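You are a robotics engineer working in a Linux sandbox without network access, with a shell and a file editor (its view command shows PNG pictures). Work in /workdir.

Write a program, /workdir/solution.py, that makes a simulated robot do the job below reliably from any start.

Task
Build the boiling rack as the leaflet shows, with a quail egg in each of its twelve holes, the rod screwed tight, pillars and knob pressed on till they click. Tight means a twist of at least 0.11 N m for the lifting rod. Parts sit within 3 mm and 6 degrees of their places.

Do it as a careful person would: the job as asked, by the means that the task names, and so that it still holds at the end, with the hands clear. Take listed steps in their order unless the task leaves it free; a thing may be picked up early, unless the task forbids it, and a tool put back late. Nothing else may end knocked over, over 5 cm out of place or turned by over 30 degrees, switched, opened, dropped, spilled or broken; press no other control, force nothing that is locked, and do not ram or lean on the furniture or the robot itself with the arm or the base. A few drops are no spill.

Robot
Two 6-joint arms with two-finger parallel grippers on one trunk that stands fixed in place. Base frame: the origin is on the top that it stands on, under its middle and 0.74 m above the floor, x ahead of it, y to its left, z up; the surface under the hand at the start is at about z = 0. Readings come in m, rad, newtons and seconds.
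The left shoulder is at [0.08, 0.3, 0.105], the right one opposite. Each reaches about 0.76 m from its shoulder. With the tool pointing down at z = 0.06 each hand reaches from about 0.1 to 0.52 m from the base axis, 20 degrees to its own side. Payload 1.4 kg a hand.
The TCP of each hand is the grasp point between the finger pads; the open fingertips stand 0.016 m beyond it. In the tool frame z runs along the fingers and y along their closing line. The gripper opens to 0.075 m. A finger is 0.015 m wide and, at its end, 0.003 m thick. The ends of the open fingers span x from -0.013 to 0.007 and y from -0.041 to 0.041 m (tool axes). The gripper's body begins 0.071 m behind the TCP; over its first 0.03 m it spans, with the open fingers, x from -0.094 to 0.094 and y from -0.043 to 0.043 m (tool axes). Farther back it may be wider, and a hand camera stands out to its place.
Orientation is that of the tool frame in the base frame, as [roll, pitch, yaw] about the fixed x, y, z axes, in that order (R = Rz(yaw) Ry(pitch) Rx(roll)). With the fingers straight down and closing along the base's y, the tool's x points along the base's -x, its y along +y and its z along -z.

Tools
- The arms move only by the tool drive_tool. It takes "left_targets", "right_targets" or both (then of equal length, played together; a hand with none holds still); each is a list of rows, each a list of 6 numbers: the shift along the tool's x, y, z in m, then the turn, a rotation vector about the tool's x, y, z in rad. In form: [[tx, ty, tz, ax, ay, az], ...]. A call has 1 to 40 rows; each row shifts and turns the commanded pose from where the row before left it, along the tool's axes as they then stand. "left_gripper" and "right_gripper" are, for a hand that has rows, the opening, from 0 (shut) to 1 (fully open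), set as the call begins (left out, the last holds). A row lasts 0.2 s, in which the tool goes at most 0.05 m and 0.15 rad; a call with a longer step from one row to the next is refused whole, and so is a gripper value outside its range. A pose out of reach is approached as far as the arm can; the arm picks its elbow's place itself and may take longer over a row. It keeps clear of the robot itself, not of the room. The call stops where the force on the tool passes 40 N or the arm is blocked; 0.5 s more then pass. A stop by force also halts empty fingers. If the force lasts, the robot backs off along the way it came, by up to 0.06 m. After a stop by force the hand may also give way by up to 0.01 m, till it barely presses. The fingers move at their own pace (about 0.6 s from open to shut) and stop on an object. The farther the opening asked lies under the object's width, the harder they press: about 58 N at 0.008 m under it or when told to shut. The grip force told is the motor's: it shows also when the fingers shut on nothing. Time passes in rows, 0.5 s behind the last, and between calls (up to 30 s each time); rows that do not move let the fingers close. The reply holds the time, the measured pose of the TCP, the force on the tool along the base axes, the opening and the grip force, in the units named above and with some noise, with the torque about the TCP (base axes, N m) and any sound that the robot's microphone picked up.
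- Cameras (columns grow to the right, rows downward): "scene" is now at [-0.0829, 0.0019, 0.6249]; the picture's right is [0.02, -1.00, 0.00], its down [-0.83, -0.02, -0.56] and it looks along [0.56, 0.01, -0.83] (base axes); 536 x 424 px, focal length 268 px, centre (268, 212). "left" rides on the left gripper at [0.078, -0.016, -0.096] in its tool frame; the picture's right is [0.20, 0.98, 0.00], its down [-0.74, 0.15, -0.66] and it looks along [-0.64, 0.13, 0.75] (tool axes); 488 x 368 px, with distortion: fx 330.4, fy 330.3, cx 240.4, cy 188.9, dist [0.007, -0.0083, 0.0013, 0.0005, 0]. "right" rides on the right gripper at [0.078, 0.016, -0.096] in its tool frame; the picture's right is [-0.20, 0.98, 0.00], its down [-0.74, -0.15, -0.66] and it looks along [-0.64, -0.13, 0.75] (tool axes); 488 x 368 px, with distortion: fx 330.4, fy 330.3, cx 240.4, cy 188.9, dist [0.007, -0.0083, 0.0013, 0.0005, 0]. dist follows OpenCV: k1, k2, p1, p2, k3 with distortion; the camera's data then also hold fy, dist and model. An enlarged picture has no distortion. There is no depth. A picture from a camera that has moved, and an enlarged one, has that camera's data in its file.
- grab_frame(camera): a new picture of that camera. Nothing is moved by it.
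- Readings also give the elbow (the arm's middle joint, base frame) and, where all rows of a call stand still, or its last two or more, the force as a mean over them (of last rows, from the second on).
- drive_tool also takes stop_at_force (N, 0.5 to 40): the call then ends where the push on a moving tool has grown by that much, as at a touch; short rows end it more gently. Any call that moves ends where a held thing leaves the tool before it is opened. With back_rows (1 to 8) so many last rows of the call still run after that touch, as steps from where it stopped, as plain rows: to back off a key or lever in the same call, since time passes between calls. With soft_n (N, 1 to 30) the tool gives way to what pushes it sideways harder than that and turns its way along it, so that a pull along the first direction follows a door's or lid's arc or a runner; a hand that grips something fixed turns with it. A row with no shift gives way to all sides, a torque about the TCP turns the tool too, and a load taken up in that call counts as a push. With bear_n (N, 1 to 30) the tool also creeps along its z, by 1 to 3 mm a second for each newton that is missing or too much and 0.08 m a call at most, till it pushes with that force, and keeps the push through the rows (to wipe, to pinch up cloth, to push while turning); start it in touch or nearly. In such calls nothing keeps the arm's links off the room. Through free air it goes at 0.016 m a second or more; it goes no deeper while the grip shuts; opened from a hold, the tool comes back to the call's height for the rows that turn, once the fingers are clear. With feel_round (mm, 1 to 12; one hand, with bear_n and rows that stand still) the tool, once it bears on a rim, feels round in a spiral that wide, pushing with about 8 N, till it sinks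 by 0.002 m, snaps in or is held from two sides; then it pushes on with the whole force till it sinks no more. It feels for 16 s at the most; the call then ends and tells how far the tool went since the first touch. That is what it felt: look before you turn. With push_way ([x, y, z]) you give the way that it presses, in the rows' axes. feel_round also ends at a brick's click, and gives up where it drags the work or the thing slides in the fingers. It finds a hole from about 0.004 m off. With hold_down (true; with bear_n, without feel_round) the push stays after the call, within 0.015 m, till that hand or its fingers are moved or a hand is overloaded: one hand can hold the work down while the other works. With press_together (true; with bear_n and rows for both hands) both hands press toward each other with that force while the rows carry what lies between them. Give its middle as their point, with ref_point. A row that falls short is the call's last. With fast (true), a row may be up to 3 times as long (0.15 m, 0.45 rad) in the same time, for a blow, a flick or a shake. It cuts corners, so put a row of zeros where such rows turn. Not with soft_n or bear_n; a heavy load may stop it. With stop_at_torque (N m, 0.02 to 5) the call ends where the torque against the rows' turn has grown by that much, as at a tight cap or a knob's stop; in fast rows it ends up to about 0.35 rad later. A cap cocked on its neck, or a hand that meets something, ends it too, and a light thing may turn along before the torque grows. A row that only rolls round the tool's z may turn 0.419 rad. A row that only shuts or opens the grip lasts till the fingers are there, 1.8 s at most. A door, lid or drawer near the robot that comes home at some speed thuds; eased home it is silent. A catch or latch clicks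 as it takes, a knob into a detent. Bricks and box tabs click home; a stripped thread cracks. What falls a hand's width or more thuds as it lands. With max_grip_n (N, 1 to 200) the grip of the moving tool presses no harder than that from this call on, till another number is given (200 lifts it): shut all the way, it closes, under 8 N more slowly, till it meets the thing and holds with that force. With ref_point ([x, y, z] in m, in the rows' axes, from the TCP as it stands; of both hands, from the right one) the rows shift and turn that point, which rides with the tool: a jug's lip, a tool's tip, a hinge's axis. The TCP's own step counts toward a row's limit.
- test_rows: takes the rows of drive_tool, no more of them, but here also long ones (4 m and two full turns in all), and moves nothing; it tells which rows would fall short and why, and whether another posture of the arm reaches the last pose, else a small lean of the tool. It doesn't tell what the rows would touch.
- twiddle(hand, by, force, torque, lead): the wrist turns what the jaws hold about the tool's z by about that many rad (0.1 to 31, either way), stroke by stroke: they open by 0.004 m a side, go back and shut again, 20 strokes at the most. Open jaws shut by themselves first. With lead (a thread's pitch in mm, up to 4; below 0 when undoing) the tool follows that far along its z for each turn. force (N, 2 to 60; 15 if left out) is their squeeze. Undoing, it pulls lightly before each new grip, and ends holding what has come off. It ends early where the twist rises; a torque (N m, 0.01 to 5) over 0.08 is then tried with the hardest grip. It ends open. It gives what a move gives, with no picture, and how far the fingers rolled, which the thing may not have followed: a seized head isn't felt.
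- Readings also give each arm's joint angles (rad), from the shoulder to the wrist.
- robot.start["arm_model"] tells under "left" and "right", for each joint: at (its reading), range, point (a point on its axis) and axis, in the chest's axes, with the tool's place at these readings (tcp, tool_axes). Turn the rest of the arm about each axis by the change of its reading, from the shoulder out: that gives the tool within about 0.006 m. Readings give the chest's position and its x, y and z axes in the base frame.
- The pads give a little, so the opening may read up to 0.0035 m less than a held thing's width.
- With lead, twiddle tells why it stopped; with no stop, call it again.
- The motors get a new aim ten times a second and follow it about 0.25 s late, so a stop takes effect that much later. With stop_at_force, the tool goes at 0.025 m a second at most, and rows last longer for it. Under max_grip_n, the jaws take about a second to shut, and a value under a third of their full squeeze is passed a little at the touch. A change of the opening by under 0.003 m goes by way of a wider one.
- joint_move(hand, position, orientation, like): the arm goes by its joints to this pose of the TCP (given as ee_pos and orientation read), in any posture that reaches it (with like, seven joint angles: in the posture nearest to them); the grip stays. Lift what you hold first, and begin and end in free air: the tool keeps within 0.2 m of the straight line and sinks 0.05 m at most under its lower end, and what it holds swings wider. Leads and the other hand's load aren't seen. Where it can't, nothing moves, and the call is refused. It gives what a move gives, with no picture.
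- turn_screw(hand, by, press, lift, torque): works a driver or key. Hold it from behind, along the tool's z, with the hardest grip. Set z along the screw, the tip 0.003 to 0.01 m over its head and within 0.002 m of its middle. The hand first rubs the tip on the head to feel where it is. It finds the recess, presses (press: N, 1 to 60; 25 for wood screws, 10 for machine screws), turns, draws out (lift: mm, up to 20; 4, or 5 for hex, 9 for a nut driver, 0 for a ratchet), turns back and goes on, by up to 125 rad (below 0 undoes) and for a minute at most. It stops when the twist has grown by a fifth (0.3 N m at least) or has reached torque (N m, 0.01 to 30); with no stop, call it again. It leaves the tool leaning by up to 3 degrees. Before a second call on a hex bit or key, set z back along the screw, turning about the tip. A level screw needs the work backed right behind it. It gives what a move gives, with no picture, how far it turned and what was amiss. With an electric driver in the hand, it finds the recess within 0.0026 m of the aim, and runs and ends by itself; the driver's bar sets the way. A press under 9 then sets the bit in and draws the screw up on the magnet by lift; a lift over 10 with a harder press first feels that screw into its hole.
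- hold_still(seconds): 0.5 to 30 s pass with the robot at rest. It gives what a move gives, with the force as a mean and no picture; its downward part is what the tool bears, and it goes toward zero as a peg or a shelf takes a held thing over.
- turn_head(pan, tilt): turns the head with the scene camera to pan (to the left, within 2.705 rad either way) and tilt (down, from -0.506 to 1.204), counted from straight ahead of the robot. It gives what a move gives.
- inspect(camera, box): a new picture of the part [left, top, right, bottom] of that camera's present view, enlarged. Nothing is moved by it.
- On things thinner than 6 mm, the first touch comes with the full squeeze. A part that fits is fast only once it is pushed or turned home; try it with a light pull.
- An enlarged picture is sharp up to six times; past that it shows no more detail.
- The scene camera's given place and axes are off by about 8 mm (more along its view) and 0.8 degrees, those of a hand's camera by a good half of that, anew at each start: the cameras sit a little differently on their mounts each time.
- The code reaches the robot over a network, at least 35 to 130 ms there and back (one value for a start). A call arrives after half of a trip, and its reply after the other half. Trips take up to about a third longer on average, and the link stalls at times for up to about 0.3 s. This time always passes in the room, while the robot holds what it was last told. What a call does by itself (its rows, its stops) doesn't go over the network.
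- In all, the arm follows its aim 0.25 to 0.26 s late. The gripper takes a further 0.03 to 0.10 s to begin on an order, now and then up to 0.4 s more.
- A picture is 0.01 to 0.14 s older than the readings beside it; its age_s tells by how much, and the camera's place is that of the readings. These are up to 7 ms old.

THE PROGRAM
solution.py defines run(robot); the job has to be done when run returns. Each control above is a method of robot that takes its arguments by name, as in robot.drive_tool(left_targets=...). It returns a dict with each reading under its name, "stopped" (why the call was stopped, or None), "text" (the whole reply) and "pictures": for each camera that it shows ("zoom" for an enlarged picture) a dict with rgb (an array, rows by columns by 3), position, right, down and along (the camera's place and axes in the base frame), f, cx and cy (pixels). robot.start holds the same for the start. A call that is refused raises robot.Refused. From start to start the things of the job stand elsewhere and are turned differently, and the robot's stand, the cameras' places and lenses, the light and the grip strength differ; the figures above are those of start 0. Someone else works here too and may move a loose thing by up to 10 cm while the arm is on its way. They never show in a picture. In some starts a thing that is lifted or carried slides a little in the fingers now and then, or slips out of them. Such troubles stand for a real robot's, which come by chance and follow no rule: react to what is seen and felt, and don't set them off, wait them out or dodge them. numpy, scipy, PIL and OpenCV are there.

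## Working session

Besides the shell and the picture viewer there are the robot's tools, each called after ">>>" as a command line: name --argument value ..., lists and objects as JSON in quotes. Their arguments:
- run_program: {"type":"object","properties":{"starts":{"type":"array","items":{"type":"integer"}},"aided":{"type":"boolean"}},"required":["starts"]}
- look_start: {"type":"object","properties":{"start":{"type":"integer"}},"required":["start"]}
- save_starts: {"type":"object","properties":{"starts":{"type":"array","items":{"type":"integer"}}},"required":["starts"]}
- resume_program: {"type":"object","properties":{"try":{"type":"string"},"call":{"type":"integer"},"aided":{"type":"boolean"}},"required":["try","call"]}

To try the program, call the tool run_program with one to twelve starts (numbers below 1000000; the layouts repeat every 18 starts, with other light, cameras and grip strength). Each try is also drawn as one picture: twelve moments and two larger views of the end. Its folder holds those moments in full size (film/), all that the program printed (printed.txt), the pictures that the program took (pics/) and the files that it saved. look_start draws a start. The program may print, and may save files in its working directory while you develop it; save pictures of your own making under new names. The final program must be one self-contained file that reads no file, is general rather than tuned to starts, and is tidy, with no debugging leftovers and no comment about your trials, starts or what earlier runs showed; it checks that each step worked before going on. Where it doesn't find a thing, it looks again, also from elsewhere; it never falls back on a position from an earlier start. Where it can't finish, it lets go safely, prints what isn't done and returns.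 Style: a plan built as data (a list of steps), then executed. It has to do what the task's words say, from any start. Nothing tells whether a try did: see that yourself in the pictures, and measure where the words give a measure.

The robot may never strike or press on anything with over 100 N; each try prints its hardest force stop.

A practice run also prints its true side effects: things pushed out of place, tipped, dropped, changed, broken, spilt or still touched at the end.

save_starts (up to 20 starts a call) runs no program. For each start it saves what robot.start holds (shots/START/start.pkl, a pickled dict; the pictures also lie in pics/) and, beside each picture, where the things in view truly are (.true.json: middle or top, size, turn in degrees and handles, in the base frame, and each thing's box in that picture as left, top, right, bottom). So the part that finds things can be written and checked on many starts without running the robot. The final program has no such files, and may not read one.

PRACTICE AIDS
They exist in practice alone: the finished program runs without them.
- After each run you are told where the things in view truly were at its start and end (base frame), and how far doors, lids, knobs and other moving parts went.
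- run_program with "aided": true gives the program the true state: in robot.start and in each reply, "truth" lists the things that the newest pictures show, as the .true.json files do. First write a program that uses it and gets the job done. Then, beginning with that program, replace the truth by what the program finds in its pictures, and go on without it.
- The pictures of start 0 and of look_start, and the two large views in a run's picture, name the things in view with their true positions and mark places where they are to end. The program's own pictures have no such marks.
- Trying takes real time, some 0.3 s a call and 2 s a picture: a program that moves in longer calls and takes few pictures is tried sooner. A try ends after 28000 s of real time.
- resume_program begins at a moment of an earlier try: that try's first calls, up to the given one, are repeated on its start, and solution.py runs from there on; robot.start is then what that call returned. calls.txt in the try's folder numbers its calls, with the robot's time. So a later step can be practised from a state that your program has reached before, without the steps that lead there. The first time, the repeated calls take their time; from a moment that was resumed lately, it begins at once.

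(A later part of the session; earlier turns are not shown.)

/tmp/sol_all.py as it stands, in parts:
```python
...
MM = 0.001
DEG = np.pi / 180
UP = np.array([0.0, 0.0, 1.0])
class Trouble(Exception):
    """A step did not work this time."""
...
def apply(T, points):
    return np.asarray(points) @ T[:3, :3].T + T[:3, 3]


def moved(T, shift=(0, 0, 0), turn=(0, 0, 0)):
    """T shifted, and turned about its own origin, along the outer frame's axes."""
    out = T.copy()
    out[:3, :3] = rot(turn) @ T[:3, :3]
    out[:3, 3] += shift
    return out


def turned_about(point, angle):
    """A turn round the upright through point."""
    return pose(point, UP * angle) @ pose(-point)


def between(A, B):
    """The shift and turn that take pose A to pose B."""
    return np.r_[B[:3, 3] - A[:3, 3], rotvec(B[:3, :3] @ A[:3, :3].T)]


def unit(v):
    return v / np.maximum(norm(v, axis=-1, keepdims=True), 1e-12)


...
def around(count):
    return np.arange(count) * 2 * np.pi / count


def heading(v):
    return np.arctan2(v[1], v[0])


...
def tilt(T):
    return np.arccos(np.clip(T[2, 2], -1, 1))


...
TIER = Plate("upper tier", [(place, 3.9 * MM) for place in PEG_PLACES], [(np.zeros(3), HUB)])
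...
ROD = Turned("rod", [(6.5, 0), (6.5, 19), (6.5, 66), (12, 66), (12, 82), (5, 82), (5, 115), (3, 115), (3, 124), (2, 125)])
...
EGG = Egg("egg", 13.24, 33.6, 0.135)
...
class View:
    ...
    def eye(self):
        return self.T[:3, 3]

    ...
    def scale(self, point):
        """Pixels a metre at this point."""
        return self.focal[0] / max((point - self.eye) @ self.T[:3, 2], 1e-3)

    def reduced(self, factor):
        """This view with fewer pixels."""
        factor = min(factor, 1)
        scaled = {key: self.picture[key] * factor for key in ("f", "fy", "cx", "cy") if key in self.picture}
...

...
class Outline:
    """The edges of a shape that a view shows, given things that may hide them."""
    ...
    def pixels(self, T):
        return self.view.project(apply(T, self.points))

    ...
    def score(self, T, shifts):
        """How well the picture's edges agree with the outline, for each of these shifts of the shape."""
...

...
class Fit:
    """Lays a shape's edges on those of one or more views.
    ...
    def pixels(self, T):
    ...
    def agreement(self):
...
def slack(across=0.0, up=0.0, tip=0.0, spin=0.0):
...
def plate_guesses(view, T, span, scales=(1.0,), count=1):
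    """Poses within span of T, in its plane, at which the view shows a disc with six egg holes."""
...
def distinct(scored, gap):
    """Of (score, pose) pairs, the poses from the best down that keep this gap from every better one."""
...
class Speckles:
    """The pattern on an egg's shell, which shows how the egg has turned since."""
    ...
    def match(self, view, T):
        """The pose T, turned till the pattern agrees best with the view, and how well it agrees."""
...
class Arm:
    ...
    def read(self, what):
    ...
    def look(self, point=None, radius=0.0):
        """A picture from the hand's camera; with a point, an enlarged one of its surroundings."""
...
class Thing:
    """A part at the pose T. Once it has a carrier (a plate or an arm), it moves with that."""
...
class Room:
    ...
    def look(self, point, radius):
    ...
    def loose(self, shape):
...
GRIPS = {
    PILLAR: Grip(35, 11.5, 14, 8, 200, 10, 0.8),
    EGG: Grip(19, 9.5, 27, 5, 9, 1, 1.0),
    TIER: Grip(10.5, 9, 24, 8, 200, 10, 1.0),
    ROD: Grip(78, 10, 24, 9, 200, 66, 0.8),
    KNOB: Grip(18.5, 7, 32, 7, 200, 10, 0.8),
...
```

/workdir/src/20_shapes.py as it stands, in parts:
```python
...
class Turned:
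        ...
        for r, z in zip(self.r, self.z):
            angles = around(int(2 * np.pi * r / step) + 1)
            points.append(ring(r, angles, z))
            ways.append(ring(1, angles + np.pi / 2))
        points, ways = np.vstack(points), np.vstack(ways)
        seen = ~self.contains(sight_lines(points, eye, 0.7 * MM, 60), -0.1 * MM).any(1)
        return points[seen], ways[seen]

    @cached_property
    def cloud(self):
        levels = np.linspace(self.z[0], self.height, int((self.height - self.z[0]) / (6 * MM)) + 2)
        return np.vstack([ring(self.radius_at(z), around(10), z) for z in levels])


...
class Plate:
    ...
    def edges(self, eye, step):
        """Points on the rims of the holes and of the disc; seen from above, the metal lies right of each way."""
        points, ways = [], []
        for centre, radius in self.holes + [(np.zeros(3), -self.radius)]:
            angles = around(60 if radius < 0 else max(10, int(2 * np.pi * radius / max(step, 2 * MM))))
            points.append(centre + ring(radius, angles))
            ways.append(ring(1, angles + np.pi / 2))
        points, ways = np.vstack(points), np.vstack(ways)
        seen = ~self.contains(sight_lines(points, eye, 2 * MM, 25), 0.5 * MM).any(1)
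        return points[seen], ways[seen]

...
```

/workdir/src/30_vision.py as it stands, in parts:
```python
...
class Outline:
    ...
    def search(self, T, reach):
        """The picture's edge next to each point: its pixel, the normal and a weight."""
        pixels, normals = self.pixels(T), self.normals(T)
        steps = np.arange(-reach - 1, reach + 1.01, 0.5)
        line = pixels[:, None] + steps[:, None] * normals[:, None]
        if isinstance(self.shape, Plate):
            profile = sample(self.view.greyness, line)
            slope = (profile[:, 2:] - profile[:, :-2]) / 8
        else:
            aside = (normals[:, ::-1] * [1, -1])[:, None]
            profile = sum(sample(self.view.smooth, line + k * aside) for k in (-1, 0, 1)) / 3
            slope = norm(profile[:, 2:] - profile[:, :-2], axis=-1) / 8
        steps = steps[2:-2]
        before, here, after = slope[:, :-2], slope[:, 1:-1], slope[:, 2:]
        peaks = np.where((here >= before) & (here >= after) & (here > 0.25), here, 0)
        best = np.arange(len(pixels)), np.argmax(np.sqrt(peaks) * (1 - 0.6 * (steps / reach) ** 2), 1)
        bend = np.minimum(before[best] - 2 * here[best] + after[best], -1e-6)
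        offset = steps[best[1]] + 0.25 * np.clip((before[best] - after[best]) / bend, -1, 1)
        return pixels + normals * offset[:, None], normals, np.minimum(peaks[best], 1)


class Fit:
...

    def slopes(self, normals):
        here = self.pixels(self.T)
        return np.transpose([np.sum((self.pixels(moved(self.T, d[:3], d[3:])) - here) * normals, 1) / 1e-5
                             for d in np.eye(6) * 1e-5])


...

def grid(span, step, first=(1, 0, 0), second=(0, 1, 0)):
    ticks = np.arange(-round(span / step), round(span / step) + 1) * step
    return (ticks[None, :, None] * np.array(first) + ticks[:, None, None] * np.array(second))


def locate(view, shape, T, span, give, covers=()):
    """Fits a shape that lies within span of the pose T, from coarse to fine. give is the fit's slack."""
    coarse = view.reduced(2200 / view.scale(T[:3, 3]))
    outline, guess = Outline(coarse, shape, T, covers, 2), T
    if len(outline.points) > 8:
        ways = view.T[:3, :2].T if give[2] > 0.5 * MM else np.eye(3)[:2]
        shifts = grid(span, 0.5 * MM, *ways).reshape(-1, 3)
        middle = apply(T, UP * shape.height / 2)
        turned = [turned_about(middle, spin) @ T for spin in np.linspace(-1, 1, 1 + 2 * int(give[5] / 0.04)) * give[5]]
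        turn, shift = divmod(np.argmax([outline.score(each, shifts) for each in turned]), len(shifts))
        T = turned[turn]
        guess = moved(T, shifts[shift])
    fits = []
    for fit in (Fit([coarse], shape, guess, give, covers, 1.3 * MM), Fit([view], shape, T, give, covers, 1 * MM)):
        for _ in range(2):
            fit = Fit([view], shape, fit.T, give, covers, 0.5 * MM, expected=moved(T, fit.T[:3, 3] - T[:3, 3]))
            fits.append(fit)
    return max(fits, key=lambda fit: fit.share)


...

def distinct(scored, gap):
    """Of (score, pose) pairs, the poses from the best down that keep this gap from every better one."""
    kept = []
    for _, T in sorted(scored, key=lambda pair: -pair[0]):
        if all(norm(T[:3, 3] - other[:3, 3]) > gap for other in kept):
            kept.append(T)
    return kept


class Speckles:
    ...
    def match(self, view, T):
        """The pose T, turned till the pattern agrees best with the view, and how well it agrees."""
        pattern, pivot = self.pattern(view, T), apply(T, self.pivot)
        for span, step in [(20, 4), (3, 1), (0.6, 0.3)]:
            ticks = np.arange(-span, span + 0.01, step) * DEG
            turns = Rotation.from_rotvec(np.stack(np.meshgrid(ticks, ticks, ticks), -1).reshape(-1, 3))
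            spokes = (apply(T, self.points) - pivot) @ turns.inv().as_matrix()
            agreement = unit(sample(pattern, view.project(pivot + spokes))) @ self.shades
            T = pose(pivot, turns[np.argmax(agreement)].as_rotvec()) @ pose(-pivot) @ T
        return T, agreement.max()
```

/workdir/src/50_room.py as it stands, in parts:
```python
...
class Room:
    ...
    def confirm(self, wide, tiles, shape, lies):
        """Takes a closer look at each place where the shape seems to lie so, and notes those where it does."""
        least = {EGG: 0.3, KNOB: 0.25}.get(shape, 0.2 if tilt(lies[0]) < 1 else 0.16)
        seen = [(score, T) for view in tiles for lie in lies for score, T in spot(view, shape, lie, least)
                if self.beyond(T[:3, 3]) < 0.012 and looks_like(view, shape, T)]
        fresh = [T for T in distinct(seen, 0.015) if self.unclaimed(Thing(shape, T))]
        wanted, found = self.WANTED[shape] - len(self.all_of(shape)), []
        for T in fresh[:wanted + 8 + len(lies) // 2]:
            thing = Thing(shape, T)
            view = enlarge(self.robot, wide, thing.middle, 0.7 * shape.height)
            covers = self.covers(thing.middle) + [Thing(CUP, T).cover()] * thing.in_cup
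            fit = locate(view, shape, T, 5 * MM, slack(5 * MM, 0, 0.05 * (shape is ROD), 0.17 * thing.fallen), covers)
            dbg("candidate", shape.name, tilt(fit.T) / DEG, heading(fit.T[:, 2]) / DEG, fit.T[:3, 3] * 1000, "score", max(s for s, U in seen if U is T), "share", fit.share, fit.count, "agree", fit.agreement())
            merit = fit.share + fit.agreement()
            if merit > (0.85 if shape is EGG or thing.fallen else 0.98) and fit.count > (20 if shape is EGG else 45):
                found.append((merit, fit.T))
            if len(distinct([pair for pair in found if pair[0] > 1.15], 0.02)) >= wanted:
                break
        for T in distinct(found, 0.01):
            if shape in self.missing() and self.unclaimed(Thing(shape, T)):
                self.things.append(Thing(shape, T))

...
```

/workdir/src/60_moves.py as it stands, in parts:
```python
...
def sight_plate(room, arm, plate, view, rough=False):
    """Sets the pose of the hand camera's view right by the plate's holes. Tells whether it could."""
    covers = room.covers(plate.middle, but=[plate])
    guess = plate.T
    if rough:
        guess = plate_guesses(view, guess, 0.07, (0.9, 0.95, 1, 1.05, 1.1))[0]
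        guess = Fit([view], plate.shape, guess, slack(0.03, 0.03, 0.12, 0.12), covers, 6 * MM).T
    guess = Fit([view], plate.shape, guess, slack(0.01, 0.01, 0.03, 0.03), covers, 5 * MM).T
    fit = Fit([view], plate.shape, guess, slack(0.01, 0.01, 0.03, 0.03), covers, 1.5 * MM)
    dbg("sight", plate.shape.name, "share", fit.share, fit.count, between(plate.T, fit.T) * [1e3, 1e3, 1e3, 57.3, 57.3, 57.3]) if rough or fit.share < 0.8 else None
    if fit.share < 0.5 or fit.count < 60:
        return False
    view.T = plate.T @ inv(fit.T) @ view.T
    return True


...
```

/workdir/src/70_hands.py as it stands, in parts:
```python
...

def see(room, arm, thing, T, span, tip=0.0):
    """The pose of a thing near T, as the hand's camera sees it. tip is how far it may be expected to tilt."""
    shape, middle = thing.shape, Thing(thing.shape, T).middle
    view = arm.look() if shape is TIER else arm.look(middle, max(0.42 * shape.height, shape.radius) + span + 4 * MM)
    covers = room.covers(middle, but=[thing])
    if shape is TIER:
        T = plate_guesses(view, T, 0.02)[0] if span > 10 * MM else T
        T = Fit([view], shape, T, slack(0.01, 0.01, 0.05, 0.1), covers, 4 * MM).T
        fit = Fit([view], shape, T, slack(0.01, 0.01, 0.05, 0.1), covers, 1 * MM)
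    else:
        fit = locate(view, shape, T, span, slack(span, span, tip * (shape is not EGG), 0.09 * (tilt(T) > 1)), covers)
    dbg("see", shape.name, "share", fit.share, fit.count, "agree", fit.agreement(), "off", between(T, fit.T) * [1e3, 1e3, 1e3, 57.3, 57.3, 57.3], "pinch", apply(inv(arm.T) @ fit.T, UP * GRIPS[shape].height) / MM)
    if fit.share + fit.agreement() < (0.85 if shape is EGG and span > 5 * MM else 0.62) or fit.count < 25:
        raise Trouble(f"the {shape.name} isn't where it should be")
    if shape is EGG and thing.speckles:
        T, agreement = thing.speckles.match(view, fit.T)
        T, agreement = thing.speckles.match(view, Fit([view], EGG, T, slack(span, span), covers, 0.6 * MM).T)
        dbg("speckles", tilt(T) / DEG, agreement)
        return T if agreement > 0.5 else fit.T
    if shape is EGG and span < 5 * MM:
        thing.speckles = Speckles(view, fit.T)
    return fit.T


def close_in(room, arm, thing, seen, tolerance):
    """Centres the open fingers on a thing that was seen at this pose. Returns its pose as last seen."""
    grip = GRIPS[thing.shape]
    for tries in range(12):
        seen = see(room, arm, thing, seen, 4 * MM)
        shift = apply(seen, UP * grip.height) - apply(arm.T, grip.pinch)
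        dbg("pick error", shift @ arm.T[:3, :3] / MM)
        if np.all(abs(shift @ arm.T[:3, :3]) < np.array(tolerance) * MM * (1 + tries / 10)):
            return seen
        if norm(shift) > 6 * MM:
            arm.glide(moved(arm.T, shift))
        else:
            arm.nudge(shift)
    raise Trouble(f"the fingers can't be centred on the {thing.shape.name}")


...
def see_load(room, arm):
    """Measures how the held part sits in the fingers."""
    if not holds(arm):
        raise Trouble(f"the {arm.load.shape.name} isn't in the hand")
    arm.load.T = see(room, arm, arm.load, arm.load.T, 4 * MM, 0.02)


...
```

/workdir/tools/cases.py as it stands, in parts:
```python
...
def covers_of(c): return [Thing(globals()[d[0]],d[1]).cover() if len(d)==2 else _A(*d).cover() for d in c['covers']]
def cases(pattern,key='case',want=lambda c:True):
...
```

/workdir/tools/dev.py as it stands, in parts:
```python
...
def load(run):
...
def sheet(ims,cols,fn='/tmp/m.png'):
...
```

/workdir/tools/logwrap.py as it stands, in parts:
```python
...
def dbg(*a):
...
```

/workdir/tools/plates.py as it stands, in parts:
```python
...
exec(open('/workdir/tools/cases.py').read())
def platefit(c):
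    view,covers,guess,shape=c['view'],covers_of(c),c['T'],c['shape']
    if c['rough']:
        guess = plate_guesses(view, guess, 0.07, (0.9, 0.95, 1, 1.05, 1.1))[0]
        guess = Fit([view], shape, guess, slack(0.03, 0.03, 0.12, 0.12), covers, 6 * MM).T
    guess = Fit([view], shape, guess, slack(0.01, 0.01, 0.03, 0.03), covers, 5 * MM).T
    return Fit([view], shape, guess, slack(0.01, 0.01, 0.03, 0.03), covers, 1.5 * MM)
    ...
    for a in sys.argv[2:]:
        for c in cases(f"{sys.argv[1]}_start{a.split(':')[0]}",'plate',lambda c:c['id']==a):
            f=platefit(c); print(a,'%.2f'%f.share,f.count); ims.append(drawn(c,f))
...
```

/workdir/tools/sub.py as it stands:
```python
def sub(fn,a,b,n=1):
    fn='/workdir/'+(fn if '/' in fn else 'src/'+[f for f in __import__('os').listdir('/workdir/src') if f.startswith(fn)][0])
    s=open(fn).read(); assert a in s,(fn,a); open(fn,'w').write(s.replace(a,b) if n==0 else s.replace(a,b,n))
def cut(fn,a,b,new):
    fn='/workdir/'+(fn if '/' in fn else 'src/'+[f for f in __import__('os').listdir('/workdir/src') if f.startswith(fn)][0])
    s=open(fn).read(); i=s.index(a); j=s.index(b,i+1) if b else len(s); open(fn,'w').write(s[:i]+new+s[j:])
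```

```bash
cd /workdir && export OMP_NUM_THREADS=1 && cp -r src /tmp/src_021 && python3 - <<'E'
exec(open('/workdir/tools/sub.py').read())
cut('30','def grid(span, step','    fits = []\n','''def ticks(span, step):
    return np.arange(-round(span / step), round(span / step) + 1) * step


def grid(span, step, first=(1, 0, 0), second=(0, 1, 0)):
    return ticks(span, step)[None, :, None] * np.array(first) + ticks(span, step)[:, None, None] * np.array(second)


def locate(view, shape, T, span, give, covers=()):
    """Fits a shape that lies within span of the pose T, from coarse to fine. give is the fit's slack."""
    coarse = view.reduced(2200 / view.scale(T[:3, 3]))
    outline, guess = Outline(coarse, shape, T, covers, 2), T
    if len(outline.points) > 8:
        shifts = grid(span, 0.5 * MM, *(view.T[:3, :2].T if give[2] else np.eye(3)[:2])).reshape(-1, 3)
        middle = apply(T, UP * shape.height / 2)
        starts = [(turned_about(middle, spin) @ T, depth * unit(middle - view.eye))
                  for spin in ticks(give[5], 0.043) for depth in ticks(give[2], 3.5 * MM)]
        start, shift = divmod(np.argmax([outline.score(moved(*each), shifts) for each in starts]), len(shifts))
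        T, depth = starts[start]
        guess = moved(T, depth + shifts[shift])
''')
sub('30','''            ticks = np.arange(-span, span + 0.01, step) * DEG
            turns = Rotation.from_rotvec(np.stack(np.meshgrid(ticks, ticks, ticks), -1).reshape(-1, 3))''','''            turns = Rotation.from_rotvec(np.stack(np.meshgrid(*[ticks(span, step) * DEG] * 3), -1).reshape(-1, 3))''')
sub('30','''            slope = norm(profile[:, 2:] - profile[:, :-2], axis=-1) / 8
''','''            slope = norm(profile[:, 2:] - profile[:, :-2], axis=-1) / np.clip(np.median(profile) / 14, 3, 8)
''')
E
cat > tools/relocate.py <<'E'
# relocate.py RUN SHAPES [every] : refit logged cases with the present code, list changes
exec(open('/workdir/tools/cases.py').read())
import time
every=int(sys.argv[3]) if len(sys.argv)>3 else 1; n=[0]
def want(c):
    if c['shape'] not in sys.argv[2].split(',') or c['cam']=='scene': return False
    n[0]+=1; return n[0]%every==0
out=[];t=time.time()
for c in cases(sys.argv[1],'case',want):
    f=locate(c['view'],c['shape'],c['T'],c['span'],c['give'],covers_of(c))
    old=Fit([c['view']],c['shape'],c['fitT'],slack(.01*MM,.01*MM),covers_of(c),0.5*MM)
    d=norm(between(c['fitT'],f.T)[:3])/MM; out.append((f.share+f.agreement(),old.share+old.agreement(),d,c['id']))
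    if d>1.0: print(c['id'],c['shape'].name,'span',c['span']/MM,'moved %.1f'%d,'merit %.2f -> %.2f'%(out[-1][1],out[-1][0]))
a=np.array([o[:3] for o in out]); print(len(a),'s each',(time.time()-t)/len(a),np.percentile(a[:,0],[0,1,3,10,25,50,75]).round(2)); print([(round(o[0],2),o[3]) for o in sorted(out)[:12]])
E
python3 tools/relocate.py 021 PILLAR > /tmp/a.txt & python3 tools/relocate.py 021 ROD,KNOB,EGG 4 > /tmp/b.txt; wait; cat /tmp/a.txt /tmp/b.txt
```

```text
38:105 pillar span 4.0 moved 1.9 merit 1.07 -> 1.09
38:111 pillar span 4.0 moved 1.6 merit 0.98 -> 0.94
38:127 pillar span 4.0 moved 2.4 merit 0.85 -> 0.83
39:180 pillar span 4.0 moved 1.8 merit 1.13 -> 1.08
39:221 pillar span 4.0 moved 2.1 merit 0.93 -> 0.93
39:231 pillar span 4.0 moved 2.5 merit 0.92 -> 0.84
39:285 pillar span 4.0 moved 1.6 merit 0.67 -> 0.67
39:288 pillar span 4.0 moved 2.1 merit 1.05 -> 1.26
40:136 pillar span 14.0 moved 1.7 merit 1.06 -> 1.08
40:138 pillar span 4.0 moved 1.1 merit 0.92 -> 0.94
40:182 pillar span 4.0 moved 2.1 merit 0.73 -> 0.63
40:219 pillar span 4.0 moved 1.1 merit 0.93 -> 0.91
40:231 pillar span 4.0 moved 1.4 merit 0.84 -> 0.84
40:271 pillar span 4.0 moved 2.2 merit 0.36 -> 0.35
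44:104 pillar span 14.0 moved 2.8 merit 1.31 -> 1.09
44:145 pillar span 4.0 moved 2.6 merit 0.91 -> 0.94
44:147 pillar span 4.0 moved 1.3 merit 0.87 -> 0.89
44:173 pillar span 4.0 moved 1.2 merit 1.12 -> 1.04
46:110 pillar span 4.0 moved 3.5 merit 0.91 -> 0.91
46:135 pillar span 4.0 moved 1.9 merit 0.93 -> 0.84
46:137 pillar span 4.0 moved 1.2 merit 0.84 -> 0.79
46:166 pillar span 4.0 moved 1.6 merit 1.05 -> 1.17
47:180 pillar span 4.0 moved 1.2 merit 1.07 -> 1.13
47:186 pillar span 4.0 moved 1.3 merit 1.10 -> 1.06
48:105 pillar span 4.0 moved 1.6 merit 0.92 -> 0.88
48:108 pillar span 4.0 moved 1.1 merit 1.08 -> 1.06
48:159 pillar span 4.0 moved 1.7 merit 0.86 -> 0.98
50:113 pillar span 4.0 moved 1.3 merit 1.05 -> 1.08
50:115 pillar span 4.0 moved 3.7 merit 0.96 -> 1.06
50:143 pillar span 14.0 moved 1.5 merit 1.21 -> 1.27
50:175 pillar span 14.0 moved 1.0 merit 0.94 -> 0.89
50:177 pillar span 4.0 moved 1.1 merit 0.85 -> 0.83
50:181 pillar span 4.0 moved 1.1 merit 0.76 -> 0.86
51:107 pillar span 4.0 moved 2.3 merit 0.96 -> 0.96
51:109 pillar span 4.0 moved 2.9 merit 0.97 -> 1.01
51:133 pillar span 4.0 moved 2.2 merit 1.17 -> 1.01
51:162 pillar span 4.0 moved 1.3 merit 0.88 -> 0.97
52:189 pillar span 14.0 moved 2.6 merit 0.74 -> 0.67
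52:191 pillar span 4.0 moved 1.2 merit 0.51 -> 0.41
53:204 pillar span 14.0 moved 1.5 merit 0.76 -> 0.81
53:210 pillar span 4.0 moved 1.3 merit 0.74 -> 0.72
53:249 pillar span 4.0 moved 3.9 merit 0.84 -> 0.79
53:274 pillar span 4.0 moved 2.8 merit 0.76 -> 0.76
53:296 pillar span 4.0 moved 2.6 merit 1.08 -> 1.03
55:203 pillar span 14.0 moved 2.1 merit 1.02 -> 0.99
55:207 pillar span 4.0 moved 1.1 merit 0.96 -> 0.94
55:258 pillar span 4.0 moved 1.8 merit 1.10 -> 1.01
55:260 pillar span 4.0 moved 2.4 merit 1.14 -> 1.03
285 s each 0.39132211166515685 [0.35 0.66 0.71 0.84 0.95 1.14 1.27]
[(0.35, '40:271'), (0.41, '52:191'), (0.63, '40:182'), (0.67, '40:180'), (0.67, '53:157'), (0.67, '39:285'), (0.67, '52:189'), (0.7, '53:106'), (0.71, '39:281'), (0.72, '53:210'), (0.72, '53:208'), (0.74, '53:108')]
38:387 rod span 4.0 moved 1.5 merit 0.80 -> 0.95
39:773 egg span 4.0 moved 1.4 merit 1.24 -> 1.15
46:304 egg span 4.0 moved 1.3 merit 1.20 -> 1.09
47:572 egg span 14.0 moved 2.4 merit 1.42 -> 1.40
48:277 egg span 4.0 moved 1.9 merit 1.14 -> 1.21
48:360 rod span 4.0 moved 1.2 merit 1.42 -> 1.47
50:628 rod span 4.0 moved 3.1 merit 0.95 -> 1.28
50:735 rod span 4.0 moved 1.2 merit 1.30 -> 1.22
53:687 egg span 14.0 moved 1.2 merit 1.43 -> 1.41
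293 s each 0.3344790162486835 [0.79 0.94 1.04 1.19 1.28 1.38 1.48]
[(0.79, '39:506'), (0.85, '44:474'), (0.89, '53:484'), (0.95, '38:387'), (0.95, '53:492'), (0.96, '46:435'), (0.97, '50:402'), (0.99, '55:629'), (1.02, '51:387'), (1.05, '44:866'), (1.08, '39:736'), (1.09, '46:304')]
```

```bash
cd /workdir && export OMP_NUM_THREADS=1 && cat > tools/refit.py <<'E'
# refit.py RUN S:CALL... : logged cases refitted with the present code, drawn
exec(open('/workdir/tools/cases.py').read())
def drawn(c,fit,s=0.9):
    im=cv2.resize(c['view'].rgb,None,fx=s,fy=s,interpolation=cv2.INTER_AREA if s<1 else cv2.INTER_CUBIC)
    for p,ok in zip(fit.pixels(fit.T),fit.matched): cv2.circle(im,tuple(np.round(((p+.5)*s-.5)*8).astype(int)),6,(0,255,0) if ok else (255,0,255),-1,cv2.LINE_AA,3)
    cv2.putText(im,c['id'],(4,14),0,0.5,(255,255,0),1); return im
ims=[]
for a in sys.argv[2:]:
    for c in cases(f"{sys.argv[1]}_start{a.split(':')[0]}",'case',lambda c:c['id']==a):
        f=locate(c['view'],c['shape'],c['T'],c['span'],c['give'],covers_of(c)); print(a,c['span'],'%.2f %.2f'%(f.share,f.agreement()),f.count,between(c['T'],f.T)[:3]/MM); ims.append(drawn(c,f,0.8))
sheet(ims,4)
E
grep -n "see pillar" runs/021_start40/printed.txt | sed -n 12,22p | tr -s ' ' | cut -c1-170; python3 tools/refit.py 021 40:178 40:180 40:182 40:219 52:189 52:191 39:285 53:157
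```

```text
84: 144: see pillar share 0.542 217 agree 0.372 off [ 0.3 -0.1 -0.03 -0. 0. -0. ] pinch [-0.23 0.25 12.03]
87: 147: see pillar share 0.802 260 agree 0.469 off [-0.71 0. -0.23 -0.06 0.2 0. ] pinch [-0.06 0.24 11.79]
88: 149: see pillar share 0.806 245 agree 0.474 off [ 0.28 0.13 -0.54 -0.22 0.29 0. ] pinch [-0.51 0.09 12.38]
103: 174: see pillar share 0.661 265 agree 0.439 off [-0.33 -0.06 0.69 -0. -0. 0. ] pinch [-0.12 0.29 12.43]
108: 178: see pillar share 0.464 116 agree 0.362 off [-4.72 -1.34 -9.37 -0. 0. -0. ] pinch [30.11 -4.47 70.29]
109: 180: see pillar share 0.49 199 agree 0.153 off [ 2.72 -0.45 -0.01 0. -0. 0. ] pinch [-3.09 1.13 13.38]
111: 182: see pillar share 0.472 193 agree 0.191 off [ 0.43 0.71 5.11 -0. 0. -0. ] pinch [-0.87 0.54 10.84]
114: 185: see pillar share 0.528 160 agree 0.292 off [-0.07 -0.06 -2.48 1.14 0.64 0. ] pinch [-0.89 0.14 12.96]
115: 187: see pillar share 0.583 176 agree 0.35 off [ 0.09 0.02 -0.08 -0.04 0.09 0. ] pinch [-0.99 0.11 13.09]
122: 199: see pillar share 0.505 159 agree 0.294 off [-1.51 -0.92 0.45 -0.54 0.2 -0. ] pinch [ 0.15 0.32 12.03]
127: 209: see pillar share 0.506 158 agree 0.294 off [-0.7 -0.28 0.15 -0.34 0.83 -0. ] pinch [ 0.26 0.35 11.79]
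40:178 0.014 0.48 0.37 121 [-4.792 -1.262 -9.25 ]
40:180 0.004 0.50 0.16 204 [ 2.657 -0.364 -0.928]
40:182 0.004 0.47 0.16 196 [0.93  0.215 3.106]
40:219 0.004 0.60 0.31 186 [ 0.242 -0.041 -0.589]
52:189 0.014 0.44 0.24 130 [-5.624 -9.198 -6.677]
52:191 0.004 0.28 0.13 110 [ 0.122 -1.668 -0.354]
39:285 0.004 0.43 0.24 184 [ 1.429 -0.856 -0.88 ]
53:157 0.004 0.45 0.22 183 [-0.229  0.828  0.557]
```

View /tmp/m.png

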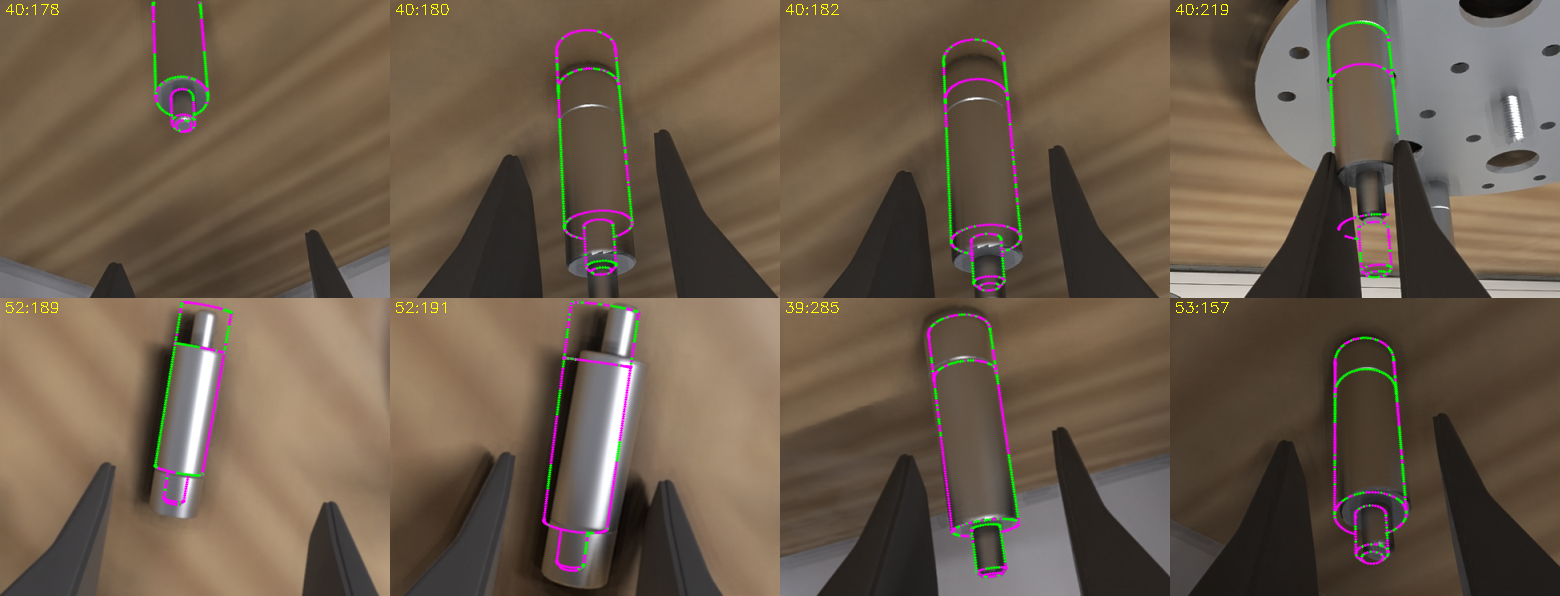

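```bash
cd /workdir && export OMP_NUM_THREADS=1 && python3 - <<'E'
exec(open('/workdir/tools/sub.py').read())
sub('30','''    def slopes(self, normals):''','''    @cached_property
    def merit(self):
        return self.share + self.agreement()

    def slopes(self, normals):''')
sub('20','around(60 if radius < 0','around(120 if radius < 0')
cut('70','def see(room','def close_in','''def fit_in_view(arm, shape, T, span, tip, covers):
    """Takes a picture with the hand's camera, and fits a shape that lies within span of T."""
    if shape is not TIER:
        view = arm.look(apply(T, UP * shape.height / 2), max(0.42 * shape.height, shape.radius) + span + 4 * MM)
        return locate(view, shape, T, span, slack(span, span, tip * (shape is not EGG), 0.09 * (tilt(T) > 1)), covers)
    view = arm.look()
    T = plate_guesses(view, T, 0.02)[0] if span > 10 * MM else T
    T = Fit([view], shape, T, slack(0.01, 0.01, 0.05, 0.1), covers, 4 * MM).T
    return Fit([view], shape, T, slack(0.01, 0.01, 0.05, 0.1), covers, 1 * MM)


def see(room, arm, thing, T, span, tip=0.0):
    """The pose of a thing near T, as the hand's camera sees it. tip is how far it may be expected to tilt."""
    shape = thing.shape
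    covers = room.covers(Thing(shape, T).middle, but=[thing])
    fit = fit_in_view(arm, shape, T, span, tip, covers)
    if fit.merit < 1:
        wider = fit_in_view(arm, shape, T, span + 10 * MM, 3 * tip, covers)
        dbg("wider", fit.merit, wider.merit, between(fit.T, wider.T) * [1e3, 1e3, 1e3, 57.3, 57.3, 57.3])
        fit = wider if wider.merit > fit.merit + 0.12 else fit
    dbg("see", shape.name, "share", fit.share, fit.count, "agree", fit.agreement(), "off", between(T, fit.T) * [1e3, 1e3, 1e3, 57.3, 57.3, 57.3], "pinch", apply(inv(arm.T) @ fit.T, UP * GRIPS[shape].height) / MM)
    if fit.merit < (0.85 if shape is EGG and span > 5 * MM else 0.62) or fit.count < 25:
        raise Trouble(f"the {shape.name} isn't where it should be")
    view = fit.outlines[0].view
    if shape is EGG and thing.speckles:
        T, agreement = thing.speckles.match(view, fit.T)
        T, agreement = thing.speckles.match(view, Fit([view], EGG, T, slack(span, span), covers, 0.6 * MM).T)
        dbg("speckles", tilt(T) / DEG, agreement)
        return T if agreement > 0.5 else fit.T
    if shape is EGG and span < 5 * MM:
        thing.speckles = Speckles(view, fit.T)
    return fit.T


''')
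cut('50','''            fit = locate(view, shape, T, 5 * MM, slack(5 * MM, 0, 0.05''','''            if len(distinct([pair''','''            give = slack(5 * MM, 0, 0.05 * (shape is ROD), 0.17 * thing.fallen)
            fit = max((locate(view, shape, turned_about(thing.middle, turn) @ T, 5 * MM, give, covers)
                       for turn in around(1 + thing.fallen)), key=lambda fit: fit.merit)
            dbg("candidate", shape.name, tilt(fit.T) / DEG, heading(fit.T[:, 2]) / DEG, fit.T[:3, 3] * 1000, "score", max(s for s, U in seen if U is T), "share", fit.share, fit.count, "agree", fit.agreement())
            if fit.merit > (0.85 if shape is EGG or thing.fallen else 0.98) and fit.count > (20 if shape is EGG else 45):
                found.append((fit.merit, fit.T))
''')
E
sed -i 's/c\[.span.\],c\[.give.\],covers_of(c)); print/c["span"]+W,c["give"]+slack(W,W),covers_of(c)); print/; s/^ims=\[\]/ims=[];W=float(os.environ.get("W",0))*MM/' tools/refit.py; W=10 python3 tools/refit.py 021 40:178 40:180 40:182 40:219 40:185 44:440 39:285 53:157 39:281 53:106 39:506 44:682
```

```text
40:178 0.014 0.47 0.37 118 [-4.785 -1.27  -9.262]
40:180 0.004 0.62 0.40 217 [ 4.971 -2.638  6.793]
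40:182 0.004 0.65 0.42 238 [ 1.87  -0.774  6.928]
40:219 0.004 0.79 0.47 239 [  0.731  -0.028 -12.388]
40:185 0.004 0.81 0.48 237 [  0.49   -0.588 -14.529]
44:440 0.014 0.35 0.27 107 [ 1.01  -2.423 -6.822]
39:285 0.004 0.44 0.24 185 [ 1.445 -0.861 -0.888]
53:157 0.004 0.43 0.24 176 [-0.242  0.867 -0.071]
39:281 0.004 0.40 0.30 171 [0.429 2.08  0.489]
53:106 0.014 0.43 0.28 137 [-5.631 -4.68  -1.541]
39:506 0.004 0.47 0.32 162 [0.113 0.601 0.911]
44:682 0.004 0.44 0.27 51 [ 0.507  1.276 -2.546]
```

View /tmp/m.png

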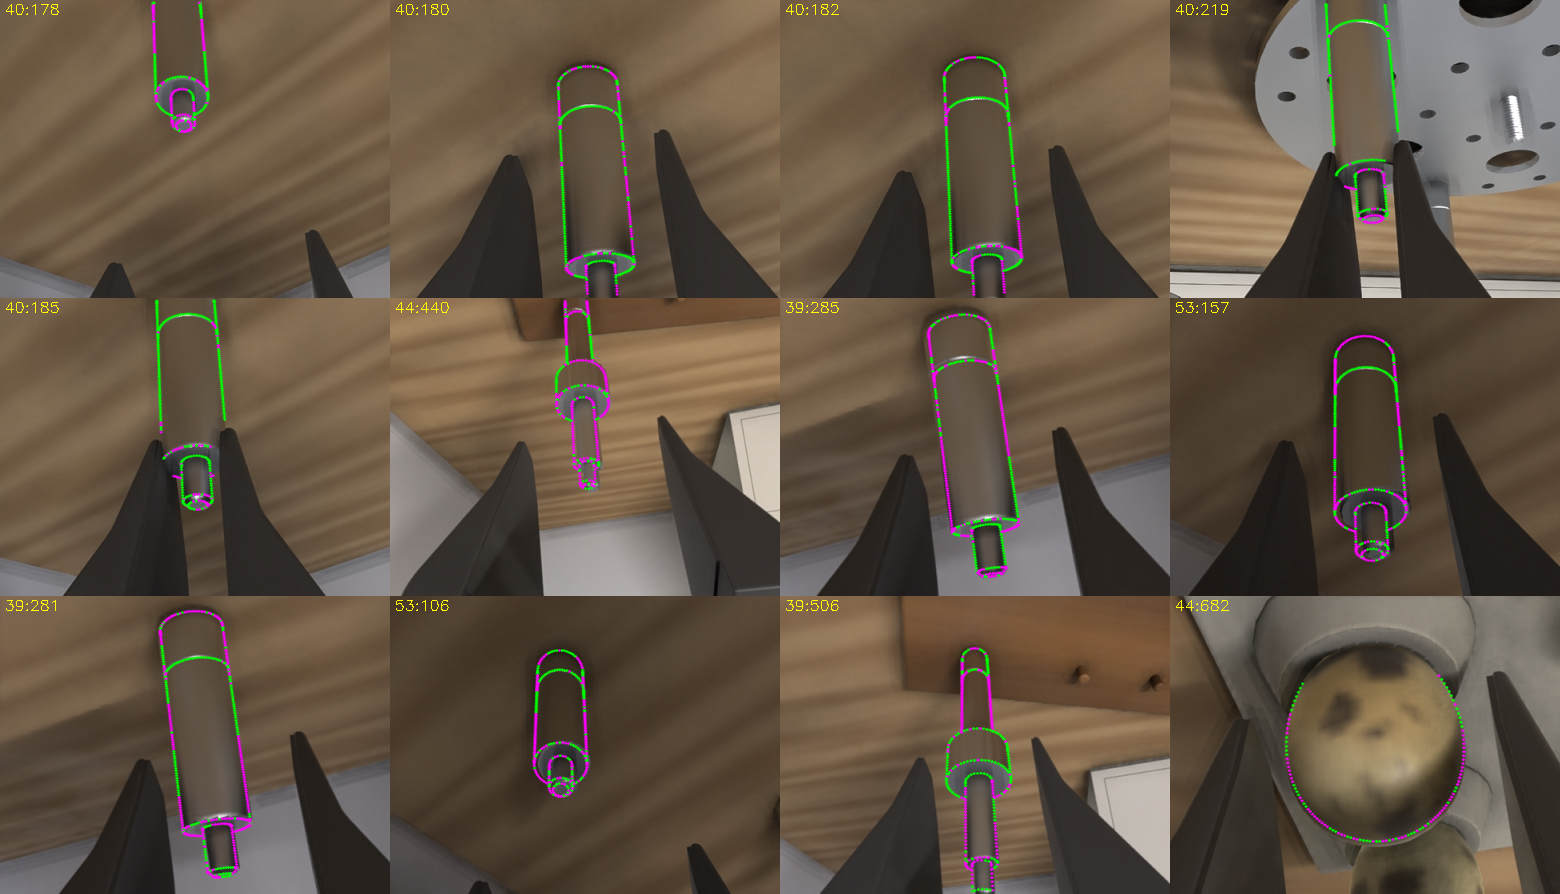

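```bash
cd /workdir && export OMP_NUM_THREADS=1 && python3 - <<'E'
exec(open('/workdir/tools/sub.py').read())
sub('70','''def see(room, arm, thing, T, span, tip=0.0):
    """The pose of a thing near T, as the hand's camera sees it. tip is how far it may be expected to tilt."""
    shape = thing.shape
''','''def see(room, arm, thing, T, span):
    """The pose of a thing near T, as the hand's camera sees it."""
    shape = thing.shape
    tip = 0.02 if thing is arm.load or thing in room.loose(ROD) else 0.0
''')
sub('70','arm.load.T, 4 * MM, 0.02)','arm.load.T, 4 * MM)')
sub('30','''def distinct(scored, gap):''','''def locate_plate(view, shape, T, covers, rough=False):
    """Fits a plate that lies some millimetres from the pose T, or if rough, some centimetres."""
    if rough:
        T = plate_guesses(view, T, 0.07, (0.9, 0.95, 1, 1.05, 1.1))[0]
        T = Fit([view], shape, T, slack(0.03, 0.03, 0.12, 0.12), covers, 6 * MM).T
    fits, give = [], slack(0.01, 0.01, 0.04, 0.05)
    for shift in sorted(grid(8 * MM, 4 * MM, *view.T[:3, :2].T).reshape(-1, 3), key=norm)[:21]:
        guess = Fit([view], shape, moved(T, shift), give, covers, 5 * MM).T
        fits.append(Fit([view], shape, guess, give, covers, 1.5 * MM))
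        if fits[-1].share > 0.7:
            break
    return max(fits, key=lambda fit: fit.share)


def distinct(scored, gap):''')
cut('60','''    covers = room.covers(plate.middle, but=[plate])
    guess = plate.T''','''    dbg("sight"''','''    fit = locate_plate(view, plate.shape, plate.T, room.covers(plate.middle, but=[plate]), rough)
''')
sub('60','fit.share < 0.5 or fit.count < 60','fit.share < 0.55 or fit.count < 40')
cut('70','''    if shape is not TIER:
        view = arm.look(apply''','def see(room','''    if shape is TIER:
        return locate_plate(arm.look(), shape, T, covers, span > 10 * MM)
    view = arm.look(apply(T, UP * shape.height / 2), max(0.42 * shape.height, shape.radius) + span + 4 * MM)
    return locate(view, shape, T, span, slack(span, span, tip * (shape is not EGG), 0.09 * (tilt(T) > 1)), covers)


''')
E
cat > tools/replate.py <<'E'
exec(open('/workdir/tools/cases.py').read())
import time
every=int(sys.argv[2]); n=[int(sys.argv[3])]
def want(c):
    n[0]+=1; return n[0]%every==0 or (n[0]%2==0 and c['shape']=='TIER' and not c['rough'])
out=[];t=time.time()
for c in cases(sys.argv[1],'plate',want):
    f=locate_plate(c['view'],c['shape'],c['T'],covers_of(c),c['rough']); d=between(c['T'],f.T)
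    out.append((f.share,f.count,norm(d[:3])/MM,norm(d[3:])/DEG,c['id'],c['shape'].name[:4],c['rough']))
a=np.array([o[:4] for o in out]); print(len(a),(time.time()-t)/len(a)); print(np.percentile(a,[0,1,3,10,50,90,99],axis=0).T.round(2))
for o in sorted(out)[:14]: print('%.2f %d %.1f %.1f'%o[:4],*o[4:])
E
python3 tools/replate.py 021 8 0 > /tmp/a.txt & python3 tools/replate.py 021 8 1 > /tmp/b.txt; wait; cat /tmp/a.txt /tmp/b.txt
```

```text
575 0.20575545601222825
[[  0.47   0.71   0.75   0.81   0.92   0.98   1.  ]
 [ 76.    82.48 104.22 123.4  193.   315.   456.52]
 [  0.1    0.18   0.31   0.46   1.11   2.78  21.93]
 [  0.03   0.05   0.08   0.11   0.28   0.64   5.2 ]]
0.47 215 1.2 0.4 52:385 base False
0.57 260 0.9 0.3 52:329 base False
0.68 293 14.7 5.4 52:55 uppe True
0.70 120 0.8 0.3 46:705 uppe False
0.70 112 6.2 0.5 39:839 uppe False
0.70 143 4.4 0.4 46:701 uppe False
0.71 105 2.0 0.4 39:871 uppe False
0.72 113 1.0 0.3 48:626 uppe False
0.73 90 1.9 0.5 46:750 uppe False
0.73 77 2.1 0.5 46:769 uppe False
0.73 83 1.1 0.4 46:363 base False
0.74 117 3.5 0.8 46:727 uppe False
0.74 96 0.3 0.2 38:651 uppe False
0.75 120 4.6 0.4 39:890 uppe False
627 0.18521766609362247
[[  0.55   0.73   0.78   0.82   0.93   0.98   1.  ]
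 [ 70.    86.78 103.56 126.   209.   325.   449.  ]
 [  0.05   0.21   0.3    0.43   1.09   2.49  22.7 ]
 [  0.01   0.03   0.06   0.1    0.28   0.63   5.12]]
0.55 253 1.1 0.2 52:383 base False
0.57 258 0.8 0.2 52:327 base False
0.63 287 13.0 5.8 52:52 uppe True
0.71 85 1.9 0.6 46:752 uppe False
0.71 119 2.0 0.5 46:703 uppe False
0.72 100 0.6 0.2 47:726 uppe False
0.73 126 1.3 0.4 46:707 uppe False
0.74 121 1.0 0.4 46:711 uppe False
0.75 77 1.4 0.5 46:361 base False
0.76 105 1.1 0.3 48:628 uppe False
0.76 96 2.9 0.1 53:814 uppe False
0.76 142 0.6 0.2 51:742 uppe False
0.77 129 5.3 0.7 39:869 uppe False
0.77 113 1.5 0.2 38:677 uppe False
```

```bash
cd /workdir && export OMP_NUM_THREADS=1 && python3 - <<'E'
exec(open('/workdir/tools/sub.py').read())
sub('30','''def locate_plate(view, shape, T, covers, rough=False):
    """Fits a plate that lies some millimetres from the pose T, or if rough, some centimetres."""
    if rough:
        T = plate_guesses(view, T, 0.07, (0.9''','''def locate_plate(view, shape, T, span, covers):
    """Fits a plate that lies within span of the pose T."""
    if span > 10 * MM:
        T = plate_guesses(view, T, span, (0.9''')
sub('60','plate.T, room.covers(plate.middle, but=[plate]), rough)','plate.T, 0.07 if rough else 8 * MM, room.covers(plate.middle, but=[plate]))')
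sub('70','shape, T, covers, span > 10 * MM)','shape, T, span, covers)')
sub('tools/replate.py',"covers_of(c),c['rough'])","0.07*c['rough'],covers_of(c))")
cut('tools/plates.py','def platefit','def drawn','''def platefit(c): return locate_plate(c['view'],c['shape'],c['T'],0.07*c['rough'],covers_of(c))
''')
E
grep -h "sight" runs/021_*/printed.txt | awk '$0!~/share 0\.[89]/' | wc -l; for s in 44 48 50 39 46; do grep -h -B1 "rack isn't" runs/021_start$s/printed.txt | grep sight | tr -s ' ' | cut -c1-60 | sed "s/^/$s/"; done; grep -h REFOUND runs/021_*/printed.txt | tr -s ' ' | awk 'length>0' | cut -c1-90 | awk '{print}' | grep -v "\[ \?-\?[01]\.[0-9]* " | head
```

```text
167
50 828: sight upper tier share 0.223 51 [ 0.91 2.08 -1.73 -1.1
50 862: sight upper tier share 0.202 53 [ 0.46 0.59 -1.43 -1.2
50 892: sight upper tier share 0.081 25 [ 1.14 -2.68 1.61 -0.7
50 924: sight upper tier share 0.426 101 [ 1.15 1.91 -3.66 -0.
39 839: sight upper tier share 0.248 35 [ 1.47 3.81 1.69 1.96 
46 323: sight base share 0.722 57 [ 0.31 -0.18 0.36 -0.15 0.11
46 769: sight upper tier share 0.686 59 [ 0.87 1.71 0.8 -0.41 
 904: REFOUND upper tier [ 3.38 0.92 0. 0. 0. -0.19]
 380: REFOUND upper tier [-57.29 -61.15 0. 0. 0. 1.05]
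 382: REFOUND upper tier [-35.06 -54.71 0. 0. 0. 0.12]
 836: REFOUND upper tier [ 2.19 -1.61 0. 0. 0. -0.08]
 475: REFOUND upper tier [ 10.39 -53.8 0. 0. 0. -0.71]
```

```bash
cd /workdir && export OMP_NUM_THREADS=1 && python3 tools/plates.py 021 50:828 50:862 50:892 50:924 46:323 46:769
```

```text
50:828 0.89 256
50:862 0.90 266
50:892 0.96 307
50:924 0.90 252
46:323 0.75 69
46:769 0.73 77
```

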